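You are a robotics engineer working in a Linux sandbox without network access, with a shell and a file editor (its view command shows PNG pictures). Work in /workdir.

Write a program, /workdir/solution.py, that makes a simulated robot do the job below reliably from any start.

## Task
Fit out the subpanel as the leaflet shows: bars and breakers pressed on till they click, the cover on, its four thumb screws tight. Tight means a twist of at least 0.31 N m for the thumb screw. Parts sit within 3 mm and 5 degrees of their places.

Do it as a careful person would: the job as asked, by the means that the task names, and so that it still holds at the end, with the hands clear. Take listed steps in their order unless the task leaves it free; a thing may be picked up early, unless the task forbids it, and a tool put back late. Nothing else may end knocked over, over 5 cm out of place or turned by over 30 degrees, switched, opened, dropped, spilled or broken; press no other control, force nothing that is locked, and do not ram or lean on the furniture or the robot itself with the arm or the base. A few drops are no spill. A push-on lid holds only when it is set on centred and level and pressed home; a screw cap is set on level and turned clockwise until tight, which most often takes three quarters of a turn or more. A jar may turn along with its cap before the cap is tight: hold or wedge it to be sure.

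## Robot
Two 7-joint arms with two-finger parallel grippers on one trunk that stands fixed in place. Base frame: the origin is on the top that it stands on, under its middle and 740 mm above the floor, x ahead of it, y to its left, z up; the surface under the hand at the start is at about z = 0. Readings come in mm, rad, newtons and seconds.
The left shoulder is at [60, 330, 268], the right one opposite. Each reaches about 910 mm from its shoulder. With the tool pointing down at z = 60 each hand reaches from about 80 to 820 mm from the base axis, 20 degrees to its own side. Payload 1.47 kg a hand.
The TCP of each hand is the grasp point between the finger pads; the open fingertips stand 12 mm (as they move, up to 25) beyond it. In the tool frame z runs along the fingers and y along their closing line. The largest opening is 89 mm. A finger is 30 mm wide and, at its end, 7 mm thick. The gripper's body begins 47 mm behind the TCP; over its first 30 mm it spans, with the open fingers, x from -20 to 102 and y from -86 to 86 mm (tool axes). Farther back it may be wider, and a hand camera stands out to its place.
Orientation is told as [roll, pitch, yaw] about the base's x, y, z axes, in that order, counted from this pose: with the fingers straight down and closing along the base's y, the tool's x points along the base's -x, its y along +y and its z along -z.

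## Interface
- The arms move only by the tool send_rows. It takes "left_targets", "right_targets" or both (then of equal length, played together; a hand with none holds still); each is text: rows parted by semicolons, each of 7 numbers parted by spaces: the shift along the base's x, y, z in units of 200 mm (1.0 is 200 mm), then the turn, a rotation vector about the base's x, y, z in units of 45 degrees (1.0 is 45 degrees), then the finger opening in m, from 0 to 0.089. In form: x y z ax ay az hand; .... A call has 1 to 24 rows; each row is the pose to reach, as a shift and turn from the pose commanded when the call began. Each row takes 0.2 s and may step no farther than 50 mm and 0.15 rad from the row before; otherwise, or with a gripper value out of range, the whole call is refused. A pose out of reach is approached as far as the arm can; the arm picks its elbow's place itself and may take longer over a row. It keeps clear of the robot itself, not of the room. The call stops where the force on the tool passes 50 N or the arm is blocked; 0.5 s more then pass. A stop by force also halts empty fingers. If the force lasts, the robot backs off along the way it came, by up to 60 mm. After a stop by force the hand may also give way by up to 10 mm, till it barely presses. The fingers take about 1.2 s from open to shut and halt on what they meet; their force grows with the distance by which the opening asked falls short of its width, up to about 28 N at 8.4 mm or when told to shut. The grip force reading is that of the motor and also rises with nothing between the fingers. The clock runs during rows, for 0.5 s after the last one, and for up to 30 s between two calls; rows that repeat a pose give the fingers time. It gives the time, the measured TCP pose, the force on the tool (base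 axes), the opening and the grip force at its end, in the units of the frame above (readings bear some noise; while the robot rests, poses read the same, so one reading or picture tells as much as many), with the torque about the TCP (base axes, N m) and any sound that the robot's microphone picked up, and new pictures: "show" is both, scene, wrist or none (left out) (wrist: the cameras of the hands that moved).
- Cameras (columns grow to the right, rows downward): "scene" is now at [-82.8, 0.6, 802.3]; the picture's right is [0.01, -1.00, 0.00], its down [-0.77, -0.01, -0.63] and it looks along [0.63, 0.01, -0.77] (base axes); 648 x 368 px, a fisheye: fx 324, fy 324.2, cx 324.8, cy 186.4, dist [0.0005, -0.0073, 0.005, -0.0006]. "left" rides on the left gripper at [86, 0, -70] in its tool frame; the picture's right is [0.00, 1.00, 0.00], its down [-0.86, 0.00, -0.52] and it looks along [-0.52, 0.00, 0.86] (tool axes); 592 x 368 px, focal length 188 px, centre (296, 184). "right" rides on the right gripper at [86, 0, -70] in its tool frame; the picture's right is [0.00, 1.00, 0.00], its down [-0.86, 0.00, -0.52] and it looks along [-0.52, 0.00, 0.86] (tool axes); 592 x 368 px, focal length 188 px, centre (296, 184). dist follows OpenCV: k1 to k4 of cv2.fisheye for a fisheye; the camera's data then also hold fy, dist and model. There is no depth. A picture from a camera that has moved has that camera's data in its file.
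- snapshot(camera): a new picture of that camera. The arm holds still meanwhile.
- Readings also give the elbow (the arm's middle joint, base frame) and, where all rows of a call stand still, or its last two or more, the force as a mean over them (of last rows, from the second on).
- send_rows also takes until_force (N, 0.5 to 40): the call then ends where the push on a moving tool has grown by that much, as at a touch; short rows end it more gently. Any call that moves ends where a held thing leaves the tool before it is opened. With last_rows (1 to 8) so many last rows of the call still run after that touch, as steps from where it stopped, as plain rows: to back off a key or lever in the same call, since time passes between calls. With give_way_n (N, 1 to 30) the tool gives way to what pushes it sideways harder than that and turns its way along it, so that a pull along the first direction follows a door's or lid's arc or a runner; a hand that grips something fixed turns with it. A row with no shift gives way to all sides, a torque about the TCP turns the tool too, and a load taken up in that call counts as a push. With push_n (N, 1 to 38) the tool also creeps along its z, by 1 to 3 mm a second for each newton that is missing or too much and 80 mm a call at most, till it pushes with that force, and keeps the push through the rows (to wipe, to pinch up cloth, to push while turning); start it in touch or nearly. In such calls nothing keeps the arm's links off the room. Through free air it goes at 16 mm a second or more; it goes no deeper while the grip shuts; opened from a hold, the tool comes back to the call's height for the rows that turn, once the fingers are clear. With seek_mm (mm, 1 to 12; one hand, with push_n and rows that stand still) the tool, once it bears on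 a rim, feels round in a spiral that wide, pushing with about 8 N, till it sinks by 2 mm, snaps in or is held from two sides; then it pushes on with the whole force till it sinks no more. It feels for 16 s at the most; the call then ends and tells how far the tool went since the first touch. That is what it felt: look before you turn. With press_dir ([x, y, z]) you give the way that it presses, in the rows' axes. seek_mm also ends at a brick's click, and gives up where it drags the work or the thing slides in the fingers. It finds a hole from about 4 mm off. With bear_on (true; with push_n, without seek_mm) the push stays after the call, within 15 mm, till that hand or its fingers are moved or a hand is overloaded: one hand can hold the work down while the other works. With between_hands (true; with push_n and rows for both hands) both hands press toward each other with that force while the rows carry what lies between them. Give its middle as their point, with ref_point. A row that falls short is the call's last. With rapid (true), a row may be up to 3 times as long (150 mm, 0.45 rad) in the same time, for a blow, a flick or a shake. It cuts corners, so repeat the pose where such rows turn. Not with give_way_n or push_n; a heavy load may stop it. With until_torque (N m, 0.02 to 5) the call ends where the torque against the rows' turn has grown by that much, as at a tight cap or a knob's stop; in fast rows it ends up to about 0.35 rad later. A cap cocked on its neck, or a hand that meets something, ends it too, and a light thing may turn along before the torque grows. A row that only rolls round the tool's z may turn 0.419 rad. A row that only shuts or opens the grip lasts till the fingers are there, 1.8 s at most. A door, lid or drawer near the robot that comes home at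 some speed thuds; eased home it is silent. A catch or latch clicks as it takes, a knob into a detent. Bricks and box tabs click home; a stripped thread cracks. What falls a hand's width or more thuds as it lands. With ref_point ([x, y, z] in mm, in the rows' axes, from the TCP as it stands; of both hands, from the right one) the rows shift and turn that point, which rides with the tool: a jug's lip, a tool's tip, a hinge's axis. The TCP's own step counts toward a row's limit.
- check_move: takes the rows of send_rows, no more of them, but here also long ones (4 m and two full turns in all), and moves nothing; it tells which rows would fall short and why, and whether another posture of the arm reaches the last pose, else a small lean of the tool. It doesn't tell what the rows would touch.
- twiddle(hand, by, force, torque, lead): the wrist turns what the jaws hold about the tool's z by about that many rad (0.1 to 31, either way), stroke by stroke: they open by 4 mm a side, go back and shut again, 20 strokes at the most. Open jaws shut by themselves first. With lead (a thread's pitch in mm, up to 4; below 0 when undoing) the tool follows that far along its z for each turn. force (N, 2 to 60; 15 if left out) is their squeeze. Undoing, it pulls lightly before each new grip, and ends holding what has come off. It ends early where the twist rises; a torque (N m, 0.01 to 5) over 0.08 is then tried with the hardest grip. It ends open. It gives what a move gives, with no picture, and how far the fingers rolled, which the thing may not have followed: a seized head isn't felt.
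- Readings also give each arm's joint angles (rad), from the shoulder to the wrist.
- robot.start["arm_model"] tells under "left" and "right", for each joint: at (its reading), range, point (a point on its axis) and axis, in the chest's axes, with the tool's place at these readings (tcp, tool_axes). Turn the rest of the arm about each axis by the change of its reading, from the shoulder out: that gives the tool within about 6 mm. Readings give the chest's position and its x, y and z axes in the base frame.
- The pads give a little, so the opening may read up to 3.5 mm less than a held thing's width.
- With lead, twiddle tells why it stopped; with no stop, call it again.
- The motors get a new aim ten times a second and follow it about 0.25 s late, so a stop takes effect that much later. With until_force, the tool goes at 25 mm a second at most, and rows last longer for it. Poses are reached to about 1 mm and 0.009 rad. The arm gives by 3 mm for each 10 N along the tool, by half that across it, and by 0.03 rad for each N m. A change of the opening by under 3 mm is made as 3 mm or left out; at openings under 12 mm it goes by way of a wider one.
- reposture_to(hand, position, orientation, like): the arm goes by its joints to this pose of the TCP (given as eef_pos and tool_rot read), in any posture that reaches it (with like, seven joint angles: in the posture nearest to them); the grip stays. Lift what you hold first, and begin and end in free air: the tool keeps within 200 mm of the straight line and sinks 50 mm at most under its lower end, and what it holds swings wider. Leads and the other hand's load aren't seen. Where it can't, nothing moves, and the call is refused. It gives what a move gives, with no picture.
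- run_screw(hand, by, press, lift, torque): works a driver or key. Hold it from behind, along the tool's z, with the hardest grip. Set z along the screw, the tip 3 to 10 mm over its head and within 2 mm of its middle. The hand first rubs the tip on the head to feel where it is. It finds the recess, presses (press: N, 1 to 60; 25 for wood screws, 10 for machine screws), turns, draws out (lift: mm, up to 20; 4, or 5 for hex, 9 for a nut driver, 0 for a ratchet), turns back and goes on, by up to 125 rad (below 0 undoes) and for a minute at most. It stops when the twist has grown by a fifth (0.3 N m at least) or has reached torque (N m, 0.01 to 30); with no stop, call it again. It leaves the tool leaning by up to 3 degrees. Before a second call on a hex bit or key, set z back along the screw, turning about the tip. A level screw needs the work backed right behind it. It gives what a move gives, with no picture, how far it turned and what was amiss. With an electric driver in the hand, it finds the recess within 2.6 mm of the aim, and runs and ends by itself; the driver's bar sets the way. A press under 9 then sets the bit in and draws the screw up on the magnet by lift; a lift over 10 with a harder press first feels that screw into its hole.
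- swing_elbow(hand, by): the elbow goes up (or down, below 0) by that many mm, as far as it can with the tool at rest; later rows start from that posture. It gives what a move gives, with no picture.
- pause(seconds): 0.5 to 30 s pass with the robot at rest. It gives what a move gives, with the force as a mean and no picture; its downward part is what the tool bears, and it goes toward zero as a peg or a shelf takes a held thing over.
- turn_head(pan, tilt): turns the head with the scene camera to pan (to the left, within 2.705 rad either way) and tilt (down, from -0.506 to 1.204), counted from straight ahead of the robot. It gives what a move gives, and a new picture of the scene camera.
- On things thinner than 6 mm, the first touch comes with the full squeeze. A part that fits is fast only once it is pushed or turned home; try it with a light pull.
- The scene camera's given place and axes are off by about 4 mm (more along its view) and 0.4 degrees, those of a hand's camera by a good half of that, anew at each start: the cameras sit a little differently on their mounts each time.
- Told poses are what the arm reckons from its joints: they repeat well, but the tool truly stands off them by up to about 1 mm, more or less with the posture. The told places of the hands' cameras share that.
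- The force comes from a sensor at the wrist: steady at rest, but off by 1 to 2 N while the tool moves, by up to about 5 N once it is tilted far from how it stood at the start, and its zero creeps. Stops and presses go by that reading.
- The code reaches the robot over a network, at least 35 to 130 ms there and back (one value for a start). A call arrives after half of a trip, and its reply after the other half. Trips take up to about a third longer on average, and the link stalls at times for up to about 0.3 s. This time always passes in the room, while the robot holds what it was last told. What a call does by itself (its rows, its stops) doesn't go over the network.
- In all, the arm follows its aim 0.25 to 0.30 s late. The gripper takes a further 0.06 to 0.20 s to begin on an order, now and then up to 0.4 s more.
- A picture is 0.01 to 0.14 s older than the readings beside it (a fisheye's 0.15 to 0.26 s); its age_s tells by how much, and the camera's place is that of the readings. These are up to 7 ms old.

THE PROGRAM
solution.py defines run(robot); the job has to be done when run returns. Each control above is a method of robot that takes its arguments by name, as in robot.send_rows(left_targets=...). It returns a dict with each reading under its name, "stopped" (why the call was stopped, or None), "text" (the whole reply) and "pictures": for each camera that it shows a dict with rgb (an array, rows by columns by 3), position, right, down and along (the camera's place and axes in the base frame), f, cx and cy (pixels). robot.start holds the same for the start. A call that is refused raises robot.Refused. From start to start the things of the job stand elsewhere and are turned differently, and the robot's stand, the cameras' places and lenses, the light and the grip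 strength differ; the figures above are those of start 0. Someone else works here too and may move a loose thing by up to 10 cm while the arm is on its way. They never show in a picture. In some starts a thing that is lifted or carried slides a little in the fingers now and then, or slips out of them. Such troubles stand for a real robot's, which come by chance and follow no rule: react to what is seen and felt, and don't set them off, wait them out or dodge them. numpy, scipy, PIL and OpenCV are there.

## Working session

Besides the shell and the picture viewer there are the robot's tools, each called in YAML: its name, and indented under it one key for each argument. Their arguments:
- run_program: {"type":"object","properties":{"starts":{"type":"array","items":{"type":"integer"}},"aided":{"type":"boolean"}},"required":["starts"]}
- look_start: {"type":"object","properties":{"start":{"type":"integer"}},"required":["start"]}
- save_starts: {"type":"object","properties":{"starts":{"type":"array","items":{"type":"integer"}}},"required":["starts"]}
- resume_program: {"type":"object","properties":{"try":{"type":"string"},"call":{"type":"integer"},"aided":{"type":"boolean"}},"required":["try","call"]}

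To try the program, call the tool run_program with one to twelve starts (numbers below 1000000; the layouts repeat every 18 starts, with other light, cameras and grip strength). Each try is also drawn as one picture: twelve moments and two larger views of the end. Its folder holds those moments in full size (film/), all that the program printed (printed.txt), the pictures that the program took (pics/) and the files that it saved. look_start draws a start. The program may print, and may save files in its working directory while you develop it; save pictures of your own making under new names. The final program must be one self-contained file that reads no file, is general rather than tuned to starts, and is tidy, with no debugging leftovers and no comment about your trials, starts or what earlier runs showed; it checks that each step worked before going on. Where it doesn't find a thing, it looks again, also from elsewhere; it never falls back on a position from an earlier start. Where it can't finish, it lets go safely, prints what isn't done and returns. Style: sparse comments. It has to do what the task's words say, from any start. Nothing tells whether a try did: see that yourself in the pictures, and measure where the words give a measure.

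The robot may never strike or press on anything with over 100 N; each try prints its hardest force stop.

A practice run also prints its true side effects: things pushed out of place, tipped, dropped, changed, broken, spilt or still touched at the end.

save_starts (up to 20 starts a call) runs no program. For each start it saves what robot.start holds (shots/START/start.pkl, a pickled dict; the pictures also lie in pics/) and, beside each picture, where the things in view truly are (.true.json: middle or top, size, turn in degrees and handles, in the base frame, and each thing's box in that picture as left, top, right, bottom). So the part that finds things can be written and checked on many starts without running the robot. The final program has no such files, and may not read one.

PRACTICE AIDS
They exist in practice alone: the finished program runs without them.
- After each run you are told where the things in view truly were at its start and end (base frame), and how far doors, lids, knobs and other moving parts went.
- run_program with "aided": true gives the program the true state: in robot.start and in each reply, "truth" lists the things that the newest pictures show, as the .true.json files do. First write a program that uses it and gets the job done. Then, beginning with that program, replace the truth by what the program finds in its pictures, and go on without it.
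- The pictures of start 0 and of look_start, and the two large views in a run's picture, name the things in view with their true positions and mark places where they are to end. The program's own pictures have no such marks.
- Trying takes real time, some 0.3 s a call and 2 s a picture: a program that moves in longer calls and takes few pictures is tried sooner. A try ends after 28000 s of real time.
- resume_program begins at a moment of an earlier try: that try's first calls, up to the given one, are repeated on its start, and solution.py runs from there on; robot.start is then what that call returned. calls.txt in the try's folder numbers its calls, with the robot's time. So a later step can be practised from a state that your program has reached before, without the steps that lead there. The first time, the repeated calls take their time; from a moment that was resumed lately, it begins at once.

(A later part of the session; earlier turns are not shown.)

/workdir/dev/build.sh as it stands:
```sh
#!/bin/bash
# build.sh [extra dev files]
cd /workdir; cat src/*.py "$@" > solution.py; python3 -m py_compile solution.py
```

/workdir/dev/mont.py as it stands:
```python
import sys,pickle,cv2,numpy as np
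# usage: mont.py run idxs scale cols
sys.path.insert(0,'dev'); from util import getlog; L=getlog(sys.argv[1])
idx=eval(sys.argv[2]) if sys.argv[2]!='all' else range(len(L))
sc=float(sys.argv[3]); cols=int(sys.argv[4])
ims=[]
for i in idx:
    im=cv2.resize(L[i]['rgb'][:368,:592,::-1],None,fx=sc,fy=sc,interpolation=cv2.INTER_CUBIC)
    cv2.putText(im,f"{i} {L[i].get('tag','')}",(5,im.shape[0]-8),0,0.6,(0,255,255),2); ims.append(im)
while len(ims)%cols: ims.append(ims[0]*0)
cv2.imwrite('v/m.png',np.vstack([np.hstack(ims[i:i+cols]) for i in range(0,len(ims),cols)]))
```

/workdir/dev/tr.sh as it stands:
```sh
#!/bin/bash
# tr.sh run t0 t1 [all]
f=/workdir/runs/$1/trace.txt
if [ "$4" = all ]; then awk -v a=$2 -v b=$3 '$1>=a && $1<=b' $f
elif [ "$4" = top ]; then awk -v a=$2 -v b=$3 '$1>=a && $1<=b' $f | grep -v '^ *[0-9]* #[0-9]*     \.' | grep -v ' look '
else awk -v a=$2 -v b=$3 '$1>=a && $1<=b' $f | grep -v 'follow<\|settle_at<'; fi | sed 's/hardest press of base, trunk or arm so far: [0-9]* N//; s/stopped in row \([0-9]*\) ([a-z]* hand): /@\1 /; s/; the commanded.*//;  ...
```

run_program:
  starts: [7,11]
  aided: true

```text
start 7: the program ran to its end; ended at 11 s after 5 calls; force stops 0; side effects: none; picture: runs/013_start7/film.png
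truly, at the start (base frame, mm): dead front cover middle [385.0, -485.0, 38.0], turned -154.0 degrees; double breaker middle [362.0, 344.0, 51.0], turned 99.0 degrees; plug-on breaker middle [505.0, 168.0, 51.0], turned 99.0 degrees; plug-on breaker middle [472.0, 381.0, 51.0], turned 99.0 degrees; plug-on breaker middle [392.0, 150.0, 51.0], turned 99.0 degrees; plug-on breaker middle [497.0, 221.0, 51.0], turned 99.0 degrees; plug-on breaker middle [382.0, 212.0, 51.0], turned 99.0 degrees; plug-on breaker middle [481.0, 328.0, 51.0], turned 99.0 degrees; plug-on breaker middle [489.0, 274.0, 51.0], turned 99.0 degrees; plug-on breaker middle [372.0, 274.0, 51.0], turned 99.0 degrees; neutral bar middle [636.0, 339.0, 24.0], turned -97.0 degrees; ground bar middle [634.0, 232.0, 24.0], turned 99.0 degrees; thumb screw middle [689.0, 119.0, 14.0], turned 166.0 degrees; thumb screw middle [577.0, 258.0, 21.0], turned 99.0 degrees; thumb screw middle [568.0, 317.0, 21.0], turned 99.0 degrees; thumb screw middle [559.0, 376.0, 21.0], turned 99.0 degrees
truly, at the end (base frame, mm): dead front cover middle [385.0, -485.0, 38.0], turned -154.0 degrees; double breaker middle [362.0, 344.0, 51.0], turned 99.0 degrees; plug-on breaker middle [505.0, 168.0, 51.0], turned 99.0 degrees; plug-on breaker middle [472.0, 381.0, 51.0], turned 99.0 degrees; plug-on breaker middle [392.0, 150.0, 51.0], turned 99.0 degrees; plug-on breaker middle [497.0, 221.0, 51.0], turned 99.0 degrees; plug-on breaker middle [382.0, 212.0, 51.0], turned 99.0 degrees; plug-on breaker middle [481.0, 328.0, 51.0], turned 99.0 degrees; plug-on breaker middle [489.0, 274.0, 51.0], turned 99.0 degrees; plug-on breaker middle [372.0, 274.0, 51.0], turned 99.0 degrees; neutral bar middle [636.0, 339.0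, 24.0], turned -97.0 degrees; ground bar middle [634.0, 232.0, 24.0], turned 99.0 degrees; thumb screw middle [689.0, 119.0, 14.0], turned 166.0 degrees; thumb screw middle [577.0, 258.0, 21.0], turned 99.0 degrees; thumb screw middle [568.0, 317.0, 21.0], turned 99.0 degrees; thumb screw middle [559.0, 376.0, 21.0], turned 99.0 degrees
Traceback (most recent call last):
  File "solution.py", line 1820, in run
    try: _run0(robot)
         ~~~~~^^^^^^^
  File "solution.py", line 1833, in _run0
    L.call('turn_head', pan=0.9, tilt=1.0); _scene(job, 'home')
                                            ~~~~~~^^^^^^^^^^^^^
  File "solution.py", line 1829, in _scene
    _LOG.append(dict(p, tag=tag, joints=r['left_joint angles'], rjoints=r['right_joint angles'], model=job.left.robot.start['arm_model']))
                                        ~^^^^^^^^^^^^^^^^^^^^^
KeyError: 'left_joint angles'

end 10.9 calls 5 pics 0 cpu 1

start 11: the program ran to its end; ended at 10 s after 5 calls; force stops 0; side effects: none; picture: runs/013_start11/film.png
truly, at the start (base frame, mm): dead front cover middle [424.0, -394.0, 38.0], turned -171.0 degrees; double breaker middle [403.0, 393.0, 51.0], turned 90.0 degrees; plug-on breaker middle [518.0, 197.0, 51.0], turned 90.0 degrees; plug-on breaker middle [518.0, 413.0, 51.0], turned 90.0 degrees; plug-on breaker middle [403.0, 197.0, 51.0], turned 90.0 degrees; plug-on breaker middle [518.0, 251.0, 51.0], turned 90.0 degrees; plug-on breaker middle [403.0, 260.0, 51.0], turned 90.0 degrees; plug-on breaker middle [518.0, 359.0, 51.0], turned 90.0 degrees; plug-on breaker middle [518.0, 305.0, 51.0], turned 90.0 degrees; plug-on breaker middle [403.0, 323.0, 51.0], turned 90.0 degrees; neutral bar middle [655.0,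 369.0, 24.0], turned 90.0 degrees; ground bar middle [655.0, 241.0, 24.0], turned 90.0 degrees; thumb screw middle [617.0, 143.0, 14.0], turned 165.0 degrees; thumb screw middle [587.0, 446.0, 9.0], turned 108.0 degrees; thumb screw middle [603.0, 396.0, 21.0], turned -20.0 degrees; thumb screw middle [690.0, 418.0, 14.0], turned -5.0 degrees
truly, at the end (base frame, mm): dead front cover middle [424.0, -394.0, 38.0], turned -171.0 degrees; double breaker middle [403.0, 393.0, 51.0], turned 90.0 degrees; plug-on breaker middle [518.0, 197.0, 51.0], turned 90.0 degrees; plug-on breaker middle [518.0, 413.0, 51.0], turned 90.0 degrees; plug-on breaker middle [403.0, 197.0, 51.0], turned 90.0 degrees; plug-on breaker middle [518.0, 251.0, 51.0], turned 90.0 degrees; plug-on breaker middle [403.0, 260.0, 51.0], turned 90.0 degrees; plug-on breaker middle [518.0, 359.0, 51.0], turned 90.0 degrees; plug-on breaker middle [518.0, 305.0, 51.0], turned 90.0 degrees; plug-on breaker middle [403.0, 323.0, 51.0], turned 90.0 degrees; neutral bar middle [655.0, 369.0, 24.0], turned 90.0 degrees; ground bar middle [655.0, 241.0, 24.0], turned 90.0 degrees; thumb screw middle [617.0, 143.0, 14.0], turned 165.0 degrees; thumb screw middle [587.0, 446.0, 9.0], turned 108.0 degrees; thumb screw middle [603.0, 396.0, 21.0], turned -20.0 degrees; thumb screw middle [690.0, 418.0, 14.0], turned -5.0 degrees
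Traceback (most recent call last):
  File "solution.py", line 1820, in run
    try: _run0(robot)
         ~~~~~^^^^^^^
  File "solution.py", line 1833, in _run0
    L.call('turn_head', pan=0.9, tilt=1.0); _scene(job, 'home')
                                            ~~~~~~^^^^^^^^^^^^^
  File "solution.py", line 1829, in _scene
    _LOG.append(dict(p, tag=tag, joints=r['left_joint angles'], rjoints=r['right_joint angles'], model=job.left.robot.start['arm_model']))
                                        ~^^^^^^^^^^^^^^^^^^^^^
KeyError: 'left_joint angles'

end 10.0 calls 5 pics 0 cpu 1
```

```bash
cd /workdir && sed -i "s/joints=r\['left_joint angles'\], rjoints=r\['right_joint angles'\]/joints=_S['left_joint angles'], rjoints=_S['right_joint angles']/" dev/t6.py && dev/build.sh dev/dbg.py dev/t6.py
```

```text
(no output)
```

run_program:
  starts: [7]
  aided: true

```text
start 7: the program ran to its end; ended at 21 s after 12 calls; force stops 0; side effects: none; picture: runs/014_start7/film.png
truly, at the start (base frame, mm): dead front cover middle [385.0, -485.0, 38.0], turned -154.0 degrees; double breaker middle [362.0, 344.0, 51.0], turned 99.0 degrees; plug-on breaker middle [505.0, 168.0, 51.0], turned 99.0 degrees; plug-on breaker middle [472.0, 381.0, 51.0], turned 99.0 degrees; plug-on breaker middle [392.0, 150.0, 51.0], turned 99.0 degrees; plug-on breaker middle [497.0, 221.0, 51.0], turned 99.0 degrees; plug-on breaker middle [382.0, 212.0, 51.0], turned 99.0 degrees; plug-on breaker middle [481.0, 328.0, 51.0], turned 99.0 degrees; plug-on breaker middle [489.0, 274.0, 51.0], turned 99.0 degrees; plug-on breaker middle [372.0, 274.0, 51.0], turned 99.0 degrees; neutral bar middle [636.0, 339.0, 24.0], turned -97.0 degrees; ground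 bar middle [634.0, 232.0, 24.0], turned 99.0 degrees; thumb screw middle [689.0, 119.0, 14.0], turned 166.0 degrees; thumb screw middle [577.0, 258.0, 21.0], turned 99.0 degrees; thumb screw middle [568.0, 317.0, 21.0], turned 99.0 degrees; thumb screw middle [559.0, 376.0, 21.0], turned 99.0 degrees
truly, at the end (base frame, mm): dead front cover middle [385.0, -485.0, 38.0], turned -154.0 degrees; double breaker middle [362.0, 344.0, 51.0], turned 99.0 degrees; plug-on breaker middle [505.0, 168.0, 51.0], turned 99.0 degrees; plug-on breaker middle [472.0, 381.0, 51.0], turned 99.0 degrees; plug-on breaker middle [392.0, 150.0, 51.0], turned 99.0 degrees; plug-on breaker middle [497.0, 221.0, 51.0], turned 99.0 degrees; plug-on breaker middle [382.0, 212.0, 51.0], turned 99.0 degrees; plug-on breaker middle [481.0, 328.0, 51.0], turned 99.0 degrees; plug-on breaker middle [489.0, 274.0, 51.0], turned 99.0 degrees; plug-on breaker middle [372.0, 274.0, 51.0], turned 99.0 degrees; neutral bar middle [636.0, 339.0, 24.0], turned -97.0 degrees; ground bar middle [634.0, 232.0, 24.0], turned 99.0 degrees; thumb screw middle [689.0, 119.0, 14.0], turned 166.0 degrees; thumb screw middle [577.0, 258.0, 21.0], turned 99.0 degrees; thumb screw middle [568.0, 317.0, 21.0], turned 99.0 degrees; thumb screw middle [559.0, 376.0, 21.0], turned 99.0 degrees
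Traceback (most recent call last):
  File "solution.py", line 1820, in run
    try: _run0(robot)
         ~~~~~^^^^^^^
  File "solution.py", line 1835, in _run0
    R.travel(pointing_down((420, 60, 300), -110) @ spin(Y, -45)); R.look()
    ~~~~~~~~^^^^^^^^^^^^^^^^^^^^^^^^^^^^^^^^^^^^^^^^^^^^^^^^^^^^
  File "solution.py", line 996, in travel
    self.settle_at(above, 3.0)
    ~~~~~~~~~~~~~~^^^^^^^^^^^^
  File "solution.py", line 974, in settle_at
    raise Trouble(f"the {self.name} hand does not get to {np.round(T[:3, 3])}")
<run_path>.Trouble: the right hand does not get to [420.  60. 300.]

end 21.1 calls 12 pics 2 cpu 1
```

```bash
cd /workdir && dev/tr.sh 014_start7 0 999 all | sed 's/F \[[^]]*\] op [0-9.]*//; s/follow<travel//' | grep -v snapshot | cut -c1-150; python3 dev/mont.py runs/014_start7 "[0,1,2,3,4,5,7,9,10,15,17,18]" .8 3
```

```text
 1 #1  r slide<unwind [ 548.9 -329.8 330.8] ln [0 0] yaw 0  J [-102 -22 88 97 22 84 163]
 5 #2  r unwind [ 449.8 -330 329.7] ln [0 0] yaw -180  J [ 0 -17 0 118 0 79 0]
 9 #3  l unwind [450 329.9 329.9] ln [0 0] yaw -180  J [ 1 -17 -1 118 0 80 1]
 11 #4  l [450 329.7 329.9] ln [0 0] yaw -180  J [ 1 -17 -1 118 0 80 1]
 14 #6  r  [419.8 60 299.9] ln [0 30] yaw -180  J [ 25 35 21 60 10 108 47]
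 14 #7 look 1 r 
 17 #8  r  [418.7 58.2 298.5] ln [-18 24] yaw -150  right hand out of reach, approached as far as the arm can: row 8 (row 8: the arm is stretched; sho
 18 #9  r follow<settle_at<travel [416.9 57 297.3] ln [-20 23] yaw -147  right hand out of reach, approached as far as the arm can: row 2 (row 2: the 
 19 #10  r follow<settle_at<travel [415.3 56.1 296.5] ln [-21 22] yaw -145  right hand out of reach, approached as far as the arm can: row 2 (row 2: t
 20 #11  r follow<settle_at<travel [413.9 53.5 295.2] ln [-23 22] yaw -142  right hand out of reach, approached as far as the arm can: row 2 (row 2: t
 21 #12  r follow<settle_at<travel [412.9 53.2 295.5] ln [-23 22] yaw -142  right hand out of reach, approached as far as the arm can: row 1 (row 1: t
 21 #12 Traceback (most recent call last):
 21 #12 ENDTraceback (most recent call last):
  File "/workdir/dev/mont.py", line 8, in <module>
    im=cv2.resize(L[i]['rgb'][:368,:592,::-1],None,fx=sc,fy=sc,interpolation=cv2.INTER_CUBIC)
                  ~^^^
IndexError: list index out of range
```

View /workdir/v/m.png

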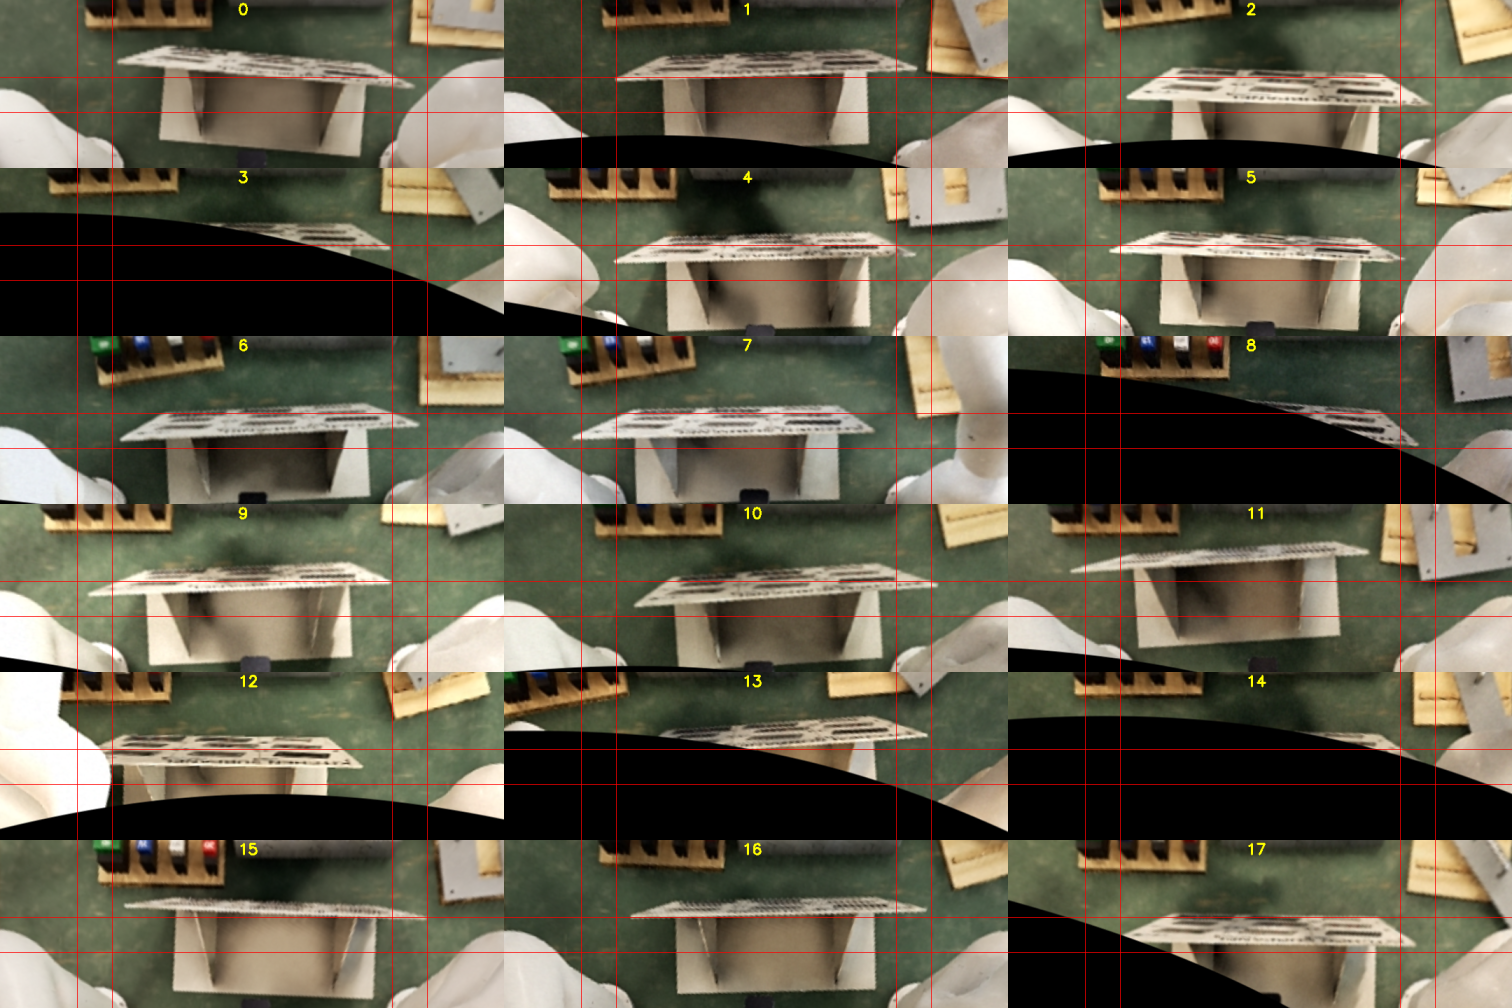

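```bash
cd /workdir && sed -i "s/    R.travel(pointing_down((420, 60, 300), -110) @ spin(Y, -45)); R.look()/    R.travel(pointing_down((330, 20, 380), -230)); R.look()/" dev/t6.py && dev/build.sh dev/dbg.py dev/t6.py
```

```text
(no output)
```

run_program:
  starts: [7]
  aided: true

```text
start 7: the program ran to its end; ended at 84 s after 51 calls; force stops 0; side effects: none; picture: runs/015_start7/film.png
truly, at the start (base frame, mm): dead front cover middle [385.0, -485.0, 38.0], turned -154.0 degrees; double breaker middle [362.0, 344.0, 51.0], turned 99.0 degrees; plug-on breaker middle [505.0, 168.0, 51.0], turned 99.0 degrees; plug-on breaker middle [472.0, 381.0, 51.0], turned 99.0 degrees; plug-on breaker middle [392.0, 150.0, 51.0], turned 99.0 degrees; plug-on breaker middle [497.0, 221.0, 51.0], turned 99.0 degrees; plug-on breaker middle [382.0, 212.0, 51.0], turned 99.0 degrees; plug-on breaker middle [481.0, 328.0, 51.0], turned 99.0 degrees; plug-on breaker middle [489.0, 274.0, 51.0], turned 99.0 degrees; plug-on breaker middle [372.0, 274.0, 51.0], turned 99.0 degrees; neutral bar middle [636.0, 339.0, 24.0], turned -97.0 degrees; ground bar middle [634.0, 232.0, 24.0], turned 99.0 degrees; thumb screw middle [689.0, 119.0, 14.0], turned 166.0 degrees; thumb screw middle [577.0, 258.0, 21.0], turned 99.0 degrees; thumb screw middle [568.0, 317.0, 21.0], turned 99.0 degrees; thumb screw middle [559.0, 376.0, 21.0], turned 99.0 degrees
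truly, at the end (base frame, mm): dead front cover middle [385.0, -485.0, 38.0], turned -154.0 degrees; double breaker middle [362.0, 344.0, 51.0], turned 99.0 degrees; plug-on breaker middle [506.0, 168.0, 51.0], turned 99.0 degrees; plug-on breaker middle [472.0, 381.0, 51.0], turned 99.0 degrees; plug-on breaker middle [392.0, 150.0, 51.0], turned 99.0 degrees; plug-on breaker middle [497.0, 221.0, 51.0], turned 99.0 degrees; plug-on breaker middle [382.0, 212.0, 51.0], turned 99.0 degrees; plug-on breaker middle [481.0, 328.0, 51.0], turned 99.0 degrees; plug-on breaker middle [489.0, 274.0, 51.0], turned 99.0 degrees; plug-on breaker middle [373.0, 274.0, 51.0], turned 99.0 degrees; neutral bar middle [636.0, 339.0, 24.0], turned -97.0 degrees; ground bar middle [634.0, 232.0, 24.0], turned 99.0 degrees; thumb screw middle [689.0, 119.0, 14.0], turned 166.0 degrees; thumb screw middle [578.0, 258.0, 21.0], turned 99.0 degrees; thumb screw middle [568.0, 317.0, 21.0], turned 99.0 degrees; thumb screw middle [559.0, 376.0, 21.0], turned 99.0 degrees
end 83.6 calls 51 pics 22 cpu 1
```

```bash
cd /workdir && dev/tr.sh 015_start7 14 999 all | sed 's/F \[[^]]*\] op [0-9.]*//; s/follow<travel//' | grep -v snapshot | cut -c1-150; python3 dev/mont.py runs/015_start7 "[0,1,2,3,4,5,7,9,10,15,17,18]" .8 3
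```

```text
 14 #6  r  [419.4 60.4 300 ] ln [0 30] yaw -180  J [ 26 34 21 61 9 108 47]
 14 #7 look 1 r 
 17 #8  r  [330.6 19.2 379.6] ln [0 0] yaw 130  J [ 30 -7 20 99 3 87 100]
 17 #9 look 2 r 
 22 #10  r <park [ 450.1 -499.6 260.4] ln [0 0] yaw -150  J [ 22 -13 -42 122 -9 68 -46]
 24 #11  l  [560.1 330.3 249.3] ln [0 0] yaw 180  J [ 1 5 -1 107 0 68 0]
 24 #11 a [138.9, 329.1, 554.9]
 27 #13  l  [560 329.6 250.4] ln [0 0] yaw 90  J [ -2 5 2 107 0 68 -90]
 27 #13 b [138.1, 331.0, 555.2]
 31 #15  l  [560.1 330.1 250.4] ln [0 0] yaw -0  the left upper arm leant on something, up to 6 N J [ -72 41 93 104 -41 81 -151]
 31 #15 c [167.1, 493.2, 493.0]
 36 #17  l  [560 330 249.9] ln [0 0] yaw 144  J [-64 13 69 107 -13 69 -26]
 38 #18  l  [560 329.6 249.7] ln [0 0] yaw 180  J [-58 11 62 107 -10 69 7]
 38 #18 d [141.0, 372.0, 552.2]
 41 #20  l  [560.1 330.4 250.4] ln [0 0] yaw -90  J [-48 8 51 107 -7 68 95]
 41 #20 e [138.8, 356.9, 554.0]
 44 #22  l  [559.7 330.3 249.9] ln [0 0] yaw -180  J [-60 11 64 107 -10 69 8]
 44 #22 f [139.0, 372.0, 551.9]
 48 #24  l  [500.1 -59.9 140.5] ln [0 0] yaw -180  J [ 1 39 52 94 -33 64 61]
 48 #24 g [267.0, 284.0, 477.1]
 54 #26  l  [499.7 -60.4 139.2] ln [0 0] yaw 36  J [ -9 55 74 91 -54 76 -72]
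 56 #27  l  [499.9 -61 140.5] ln [0 0] yaw -0  the left upper arm leant on something, up to 19 N J [ -10 58 78 91 -58 79 -106]
 56 #27 h [320.9, 325.0, 412.0]
 60 #29  l  [500.1 -59.5 139.3] ln [0 0] yaw 144  the left upper arm leant on something, up to 15 N J [ -3 43 59 93 -39 67 29]
 62 #30  l  [499.9 -59.7 138.8] ln [0 0] yaw -180  J [ 1 39 53 94 -34 65 63]
 62 #30 i [269.9, 285.8, 475.1]
 65 #32  l  [500.4 -59.5 139.8] ln [ 0 0] yaw -90  J [ 12 33 37 94 -22 61 145]
 65 #32 j [242.8, 259.9, 492.0]
 66 #34  l [500.5 -59.6 140.1] ln [0 0] yaw -90  left hand out of reach, approached as far as the arm can: row 1 J [ 19 30 27 94 -16 59 141]
 66 #34 [228.9, 246.0, 498.1]
 70 #36  l  [639.6 340.3 139.4] ln [0 0] yaw -180  J [-27 29 31 97 -17 58 10]
 71 #38  l [639.7 340 139.7] ln [ 0 0] yaw -180  left hand out of reach, approached as far as the arm can: row 1 J [-18 27 20 97 -10 57 6]
 71 #38 [233.9, 366.8, 506.9]
 74 #40  l  [688.7 117.4 130.7] ln [0 0] yaw -180  J [ 7 46 19 68 -15 68 26]
 75 #42  l [688.2 116.8 130.1] ln [0 0] yaw -180  left hand out of reach, approached as far as the arm can: row 1 J [ 7 46 19 69 -15 68 26]
 75 #42 [300.9, 285.0, 437.1]
 78 #44  l  [380.1 480 140.5] ln [0 0] yaw -180  J [-28 -15 3 148 1 47 -26]
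 80 #46  l [560.2 329.4 250.3] ln [0 0] yaw 180  J [ -1 5 2 107 0 68 0]
 80 #46 [139.1, 331.0, 555.0]
 82 #48  l [559.9 330.1 249.5] ln [0 0] yaw 180  J [-22 6 23 107 -2 68 1]
 82 #48 [139.2, 340.1, 555.1]
 84 #50  l [560.1 329.9 249.7] ln [0 0] yaw -180  J [ 23 6 -23 107 3 68 -2]
 84 #50 [139.0, 320.1, 555.0]
 84 #51 END
```

View /workdir/v/m.png

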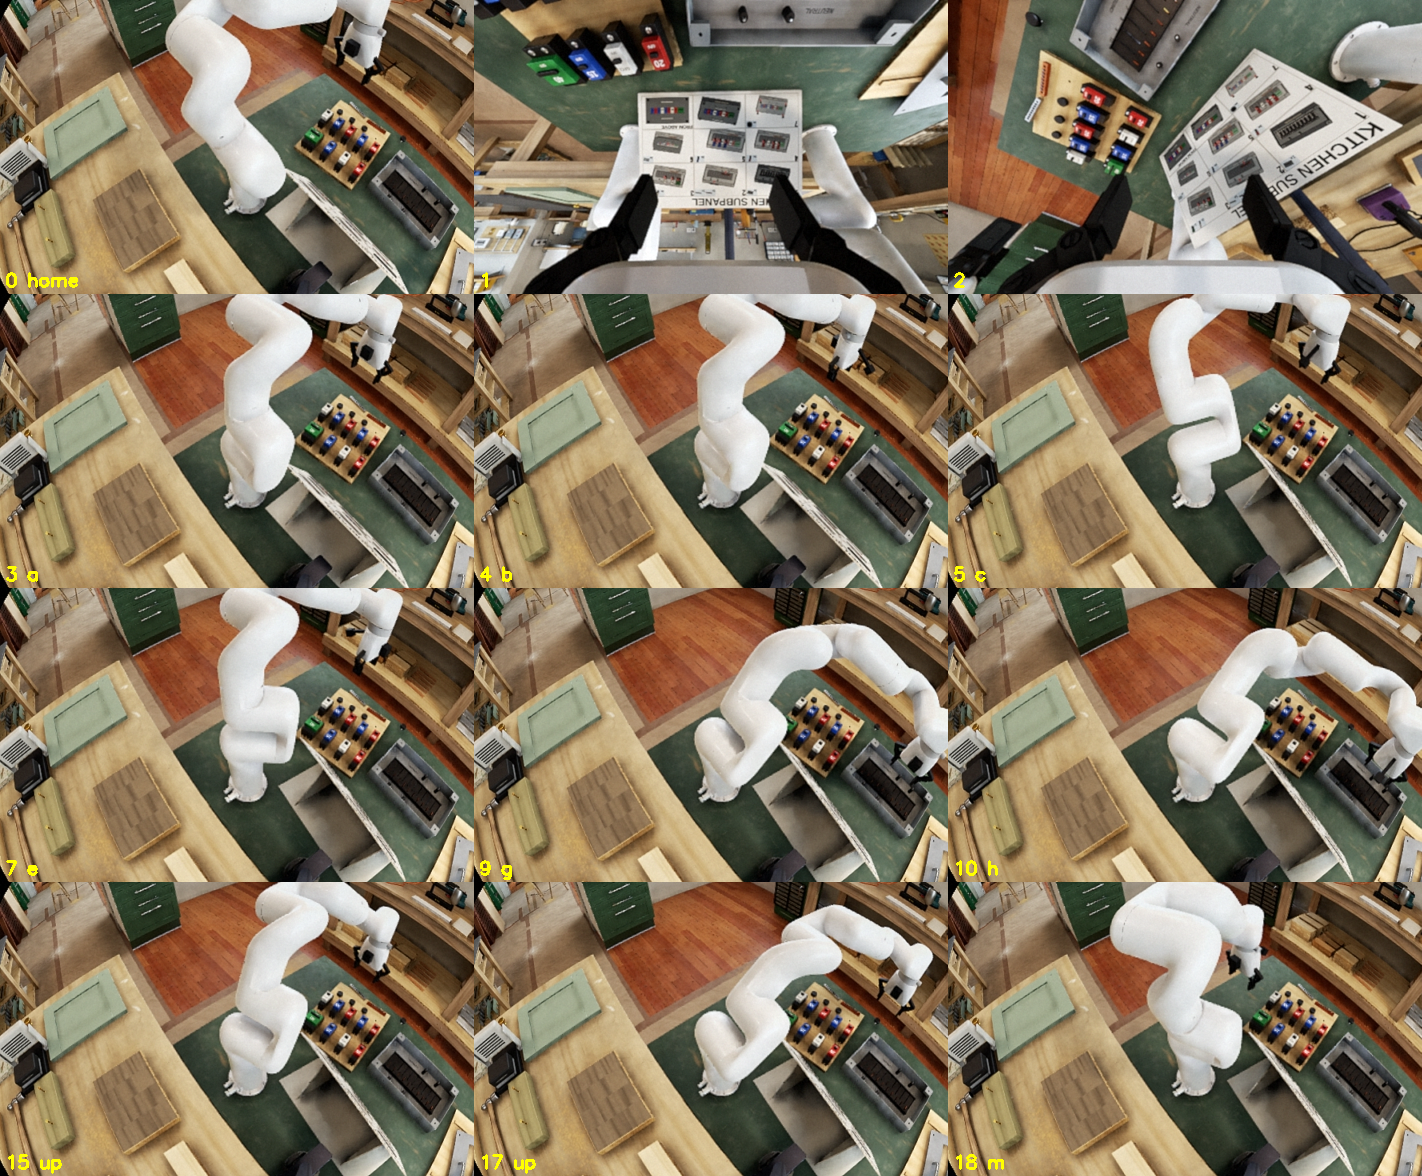

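```bash
cd /workdir && wc -l src/*.py && cat src/a_geom.py src/b_shape.py src/c_models.py
```

```text
  109 src/a_geom.py
   95 src/b_shape.py
  142 src/c_models.py
  195 src/d_view.py
  279 src/e_find.py
  226 src/f_hand.py
  197 src/g_plan.py
  489 src/h_job.py
 1732 total
"""Fits out the subpanel: bars, breakers, cover and thumb screws, in the leaflet's order."""
import itertools
from contextlib import suppress
from copy import copy
from functools import cache, cached_property, partial
from typing import NamedTuple

import cv2
import numpy as np
from scipy.spatial.transform import Rotation

X, Y, Z = np.eye(3)
DEG = np.pi / 180


# ---------------------------------------------------------------- frames (4x4, mm)

def frame(at=(0, 0, 0), turn=None):
    T = np.eye(4)
    T[:3, 3] = at
    if turn is not None:
        T[:3, :3] = Rotation.from_rotvec(np.array(turn, float)).as_matrix()
    return T


def shift(x=0.0, y=0.0, z=0.0):
    return frame((x, y, z))


def spin(axis, degrees):
    return frame(turn=np.asarray(axis, float) * degrees * DEG)


def inv(T):
    out = np.eye(4)
    out[:3, :3] = T[:3, :3].T
    out[:3, 3] = -T[:3, :3].T @ T[:3, 3]
    return out


def apply(T, points):
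    return np.asarray(points, float) @ T[:3, :3].T + T[:3, 3]


def unit(v):
    v = np.asarray(v, float)
    return v / np.maximum(np.linalg.norm(v, axis=-1, keepdims=True), 1e-9)


def norm(v):
    return float(np.linalg.norm(v))


def rotvec(T):
    return Rotation.from_matrix(T[:3, :3]).as_rotvec()


def heading(v):
    return np.arctan2(v[1], v[0]) / DEG


def angle(u, v):
    return np.arccos(np.clip(unit(u) @ unit(v), -1, 1)) / DEG


def wrap(degrees, period=360):
    return (degrees + period / 2) % period - period / 2


def about(T, point, turn):
    """T turned by the frame `turn` about a point of the room."""
    return frame(point) @ turn @ frame(-np.asarray(point, float)) @ T


def axes(at, y, z):
    T = frame(at)
    z = unit(z)
    y = unit(y - z * (y @ z))
    T[:3, :3] = np.column_stack([np.cross(y, z), y, z])
    return T


def pointing_down(at, yaw=0.0):
    return frame(at) @ spin(Z, yaw) @ spin(Y, 180)


def tip_reach(opening):
    """How far the fingertips stand beyond the TCP."""
    return float(np.interp(opening, [0, 12, 25, 44, 60, 75, 89], [24.4, 25.2, 25.3, 23.9, 21.2, 17.3, 12.3]))


def ramp(x, low, high):
    return np.clip((x - low) / (high - low), 0, 1)


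def dot(a, b):
    return (a * b).sum(-1)


def corners(low, high):
    return np.array(list(itertools.product(*zip(low, high))), float)


def surface(low, high, step):
    """Points on the faces of a block."""
    lines = [np.linspace(a, b, int(np.ceil((b - a) / step)) + 1) for a, b in zip(low, high)]
    grid = np.stack(np.meshgrid(*lines), -1).reshape(-1, 3)
    return grid[((grid == low) | (grid == high)).any(1)]


# ---------------------------------------------------------------- shapes

class Shape:
    """Convex solids and drawn lines, with points along their edges."""

    def __init__(self, step=3.0):
        self.step = step
        self.solids = []
        self.hulls = []
        self.balls = np.zeros((0, 4))
        self.rows = np.zeros((0, 17))

    def line(self, a, b, one=Z, other=Z, sharp=True, dark=(0, 0, 0), weight=1.0):
        """An edge between two faces; `dark` points to its darker side, where that is known."""
        a, b = np.array(a, float), np.array(b, float)
        n = max(1, int(norm(b - a) / self.step + 0.37))
        points = a + (np.arange(n)[:, None] + 0.5) / n * (b - a)
        rest = np.concatenate([unit(b - a), one, other, dark, [sharp, weight]])
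        self.rows = np.vstack([self.rows, np.hstack([points, np.tile(rest, (n, 1))])])

    def hole(self, x, y, z, radius, sides=12, weight=1.0, normal=Z):
        ring = np.column_stack([circle(x, y, radius / np.cos(np.pi / sides), sides), np.full(sides, z)])
        for a, b in zip(ring, np.roll(ring, -1, 0)):
            self.line(a, b, normal, normal, dark=unit([x, y, z] - (a + b) / 2), weight=weight)

    def prism(self, outline, z0, z1, smooth=False, place=np.eye(4), edges="top side foot", weight=1.0):
        outline = np.array(outline, float)
        low = apply(place, np.column_stack([outline, np.full(len(outline), z0)]))
        high = apply(place, np.column_stack([outline, np.full(len(outline), z1)]))
        up = place[:3, 2]
        sides = unit(np.cross(np.roll(low, -1, 0) - low, up))
        normals = np.vstack([sides, up, -up])
        self.solids.append((normals, (normals * np.vstack([low, high[:1], low[:1]])).sum(1)))
        self.hulls.append(np.vstack([low, high]))
        middle = self.hulls[-1].mean(0)
        self.balls = np.vstack([self.balls, [*middle, np.linalg.norm(self.hulls[-1] - middle, axis=1).max()]])
        for i, side in enumerate(sides):
            j = (i + 1) % len(sides)
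            if "top" in edges:
                self.line(high[i], high[j], side, up, weight=weight)
            if "foot" in edges:
                self.line(low[i], low[j], side, -up, weight=weight)
            if "side" in edges:
                self.line(low[j], high[j], side, sides[j], sharp=not smooth, weight=weight)

    def block(self, low, high, **more):
        (x0, y0, z0), (x1, y1, z1) = low, high
        self.prism([(x0, y0), (x1, y0), (x1, y1), (x0, y1)], z0, z1, **more)

    def rod(self, x, y, radius, z0, z1, sides=16, **more):
        self.prism(circle(x, y, radius * (1 + (np.pi / sides) ** 2 / 3), sides), z0, z1, smooth=True, **more)

    def holds(self, points, margin=0.0):
        return np.any([(points @ normals.T < offsets + margin).all(1) for normals, offsets in self.solids], 0)

    def hides(self, eye, points, margin=0.0):
        """Which points lie behind or inside a solid, seen from `eye`; all in the shape's frame."""
        hidden = np.zeros(len(points), bool)
        far = np.linalg.norm(eye - points, axis=1)
        rays = (eye - points) / far[:, None]
        to_eye = eye - self.balls[:, :3]
        passing = (to_eye ** 2).sum(1) - (rays @ to_eye.T) ** 2 < (self.balls[:, 3] + margin) ** 2
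        for k in np.flatnonzero(passing.any(0)):
            (normals, offsets), some = self.solids[k], passing[:, k]
            rate = rays[some] @ normals.T
            t = (offsets + margin - points[some] @ normals.T) / np.where(rate == 0, 1e-12, rate)
            hidden[some] |= np.where(rate < 0, t, 0).max(1).clip(0) < np.minimum(np.where(rate >= 0, t, 1e9).min(1), far[some])
        return hidden

    def seen(self, eye):
        """The edge points that show from `eye`."""
        rays = unit(eye - self.rows[:, :3])
        one, other = (rays * self.rows[:, 6:9]).sum(1), (rays * self.rows[:, 9:12]).sum(1)
        shown = (one * other < 0) | ((one > 0.05) & (other > 0.05) & (self.rows[:, 15] > 0))
        index = np.flatnonzero(shown)
        return index[~self.hides(eye, self.rows[index, :3] + 0.3 * rays[index], -0.15)]

    @cached_property
    def points(self):
        return np.vstack(self.hulls)

    def middle(self, T):
        return apply(T, (self.points.min(0) + self.points.max(0)) / 2)


def circle(x, y, radius, sides):
    a = np.arange(sides) * 2 * np.pi / sides
    return np.column_stack([x + radius * np.cos(a), y + radius * np.sin(a)])



def resting(shape, turn):
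    """The shape turned that way and standing on z = 0."""
    return shift(z=-apply(turn, shape.points)[:, 2].min()) @ turn

# ---------------------------------------------------------------- the kit

BOARD_TOP = 18.0
BOARD_HALF = np.array([163.0, 128.0])
BOARD_HOLES = [(90.0, y) for y in (-90.0, -30.0, 30.0, 90.0)]
BOX_TOP = 55.4
BOX_HALF = np.array([100.0, 165.0])
SCREW_HOLES = [(83.0, -148.0), (-83.0, -148.0), (83.0, 148.0), (-83.0, 148.0)]
SLOT_PITCH = 25.4
SLOT_FLOOR = 12.4
BREAKER_SEAT = 14.2
BAR_SEAT = 29.6
BAR_TOP = 12.1
SCREW_REST = 51.0
BAR_PLACES = {"silver": (-72.0, 45.0), "copper": (74.0, -45.0)}
BREAKER_TOP = 55.6
SHANK = 11.0
COVER_THICK = 2.5
HANDLE = np.array([61.5, 45.5, 35.0])

# The leaflet's steps 3 to 5: colour and slot number (the double breaker spans slots 1 and 2).
BREAKER_STEPS = [("white", 7), ("white", 4), ("green", 1.5),
                 ("red", 3), ("red", 5), ("red", 9),
                 ("blue", 6), ("blue", 8), ("blue", 10)]


def dark_outline(shape, first):
    """Marks the edges from row `first` on as the outline of something dark."""
    rows = shape.rows[first:]
    rows[:, 12:15] = -unit(rows[:, 6:9] + rows[:, 9:12])
    rows[:, 15] = 0


def box_shape(rim):
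    s = Shape(4)
    for x, y in SCREW_HOLES:
        s.hole(x, y, BOX_TOP, 2.75, weight=2)
        a, b = np.sign([x, y])
        s.block(*np.sort([(69 * a, 134 * b, 4), (97 * a, 162 * b, BOX_TOP)], 0), edges="")
        if rim:
            s.line((69 * a, 134 * b, BOX_TOP), (69 * a, 160 * b, BOX_TOP))
            s.line((69 * a, 134 * b, BOX_TOP), (95 * a, 134 * b, BOX_TOP))
    for a in (1, -1):
        s.block(*np.sort([(97 * a, -162, 0), (99.7 * a, 162, BOX_TOP)], 0), edges="")
        s.block(*np.sort([(-97, 162 * a, 0), (97, 164.6 * a, BOX_TOP)], 0), edges="")
        if rim:
            s.line((99.7 * a, -160, BOX_TOP), (99.7 * a, 160, BOX_TOP), a * X, Z, sharp=False, weight=0.3)
            s.line((-95, 164.6 * a, BOX_TOP), (95, 164.6 * a, BOX_TOP), a * Y, Z, sharp=False, weight=0.3)
    first = len(s.rows)
    for (x, y), end in itertools.product(BAR_PLACES.values(), (-36, 36)):
        s.rod(x, y + end, 6.7, 4.4, BAR_SEAT)
    s.block((-40.7, -130.7, 4.4), (40.7, 130.7, SLOT_FLOOR), edges="foot", weight=0.5)
    for a in (1, -1):
        s.block(*np.sort([(38.5 * a, -130.7, SLOT_FLOOR), (40.7 * a, 130.7, 20)], 0), edges="")
        s.line((40.7 * a, -130, 20), (40.7 * a, 130, 20), a * X, Z, weight=0.5)
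        s.line((-38, 130.7 * a, SLOT_FLOOR), (38, 130.7 * a, SLOT_FLOOR), a * Y, Z, weight=0.5)
    dark_outline(s, first)
    return s


def breaker_shape(wide):
    s = Shape(2.5)
    s.block((-36.5, -10.2 - wide, 0), (36.5, 10.2 + wide, 11), edges="side foot")
    s.block((-36.6, -12.2 - wide, 11), (36.6, 12.2 + wide, 39.8), edges="top side foot")
    dark_outline(s, 0)
    s.block((-21.8, -12.2 - wide, 39.8), (21.8, 12.2 + wide, BREAKER_TOP), weight=1.5)
    first = len(s.rows)
    s.block((2.4, -5.6 - wide, BREAKER_TOP), (8.6, 5.6 + wide, 64.5), weight=1.5)
    dark_outline(s, first)
    return s


def bar_shape(holes=True):
    s = Shape(2.5)
    s.block((-5.9, -45.8, 0), (5.9, 45.8, 11.6))
    if not holes:
        return s
    for y in (-36, 36):
        s.hole(0, y, 11.6, 2.7, 8)
        s.hole(0, y, 0, 2.7, 8, normal=-Z)
    for y in np.arange(-27, 28, 9):
        first = len(s.rows)
        s.hole(0, y, 12.1, 2.95, 8, weight=0.5)
        s.rows[first:, 12:15] = 0
    return s


def screw_shape():
    s = Shape(2.5)
    s.rod(0, 0, 12.55, 15.7, 26.8, sides=24)
    s.rod(0, 0, 11.0, 26.8, 28.2, sides=24, edges="top")
    s.rod(0, 0, 5.8, 11, 15.7, edges="side foot")
    dark_outline(s, 0)
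    s.rod(0, 0, 2.5, 0, 11, sides=10, edges="side foot")
    return s


def cover_shape():
    s = Shape(6)
    for low, high in (((-100, -165), (-23, 165)), ((23, -165), (100, 165)), ((-23, -165), (23, -128)), ((-23, 128), (23, 165))):
        s.block((*low, 0), (*high, COVER_THICK), edges="")
    for x, y in ((100, 165), (23, 128)):
        ring = [(x, y, COVER_THICK), (-x, y, COVER_THICK), (-x, -y, COVER_THICK), (x, -y, COVER_THICK)]
        for i in range(4):
            s.line(ring[i - 1], ring[i])
    first = len(s.rows)
    for x, y in SCREW_HOLES:
        s.hole(x, y, COVER_THICK, 3.1)
    s.rows[first:, 12:15] = 0
    for a in (1, -1):
        s.rod(0, 0, 4, -HANDLE[1], HANDLE[1], place=shift(a * HANDLE[0], 0, HANDLE[2]) @ spin(X, 90), edges="", sides=8)
        for b in (1, -1):
            s.rod(a * HANDLE[0], b * HANDLE[1], 4, COVER_THICK, HANDLE[2], edges="", sides=8)
    return s


def board_shape():
    s = Shape(8)
    s.block((*-BOARD_HALF, 0), (*BOARD_HALF, BOARD_TOP - 0.3), edges="top")
    for x, y in BOARD_HOLES:
        s.hole(x, y, BOARD_TOP - 0.3, 2.8, 8)
    return s


def hole_shape():
    s = Shape(1.5)
    s.hole(0, 0, BOX_TOP + COVER_THICK - SCREW_REST, 2.9)
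    return s


COVER_HOLE = hole_shape()
BOX_MARKS, BOX, COVER, BOARD, BARE_BAR = box_shape(False), box_shape(True), cover_shape(), board_shape(), bar_shape(False)
COLOURS = ("green", "red", "blue", "white")
SHAPES = {colour: breaker_shape(12.6 if colour == "green" else 0.0) for colour in COLOURS}
SHAPES |= {metal: bar_shape() for metal in BAR_PLACES} | {"screw": screw_shape()}



def stand_height(x):
    """The leaflet's stand rises toward the robot; nothing is planned under this slope."""
    return np.clip((340 - x) * 1.2, 0, 280)
```

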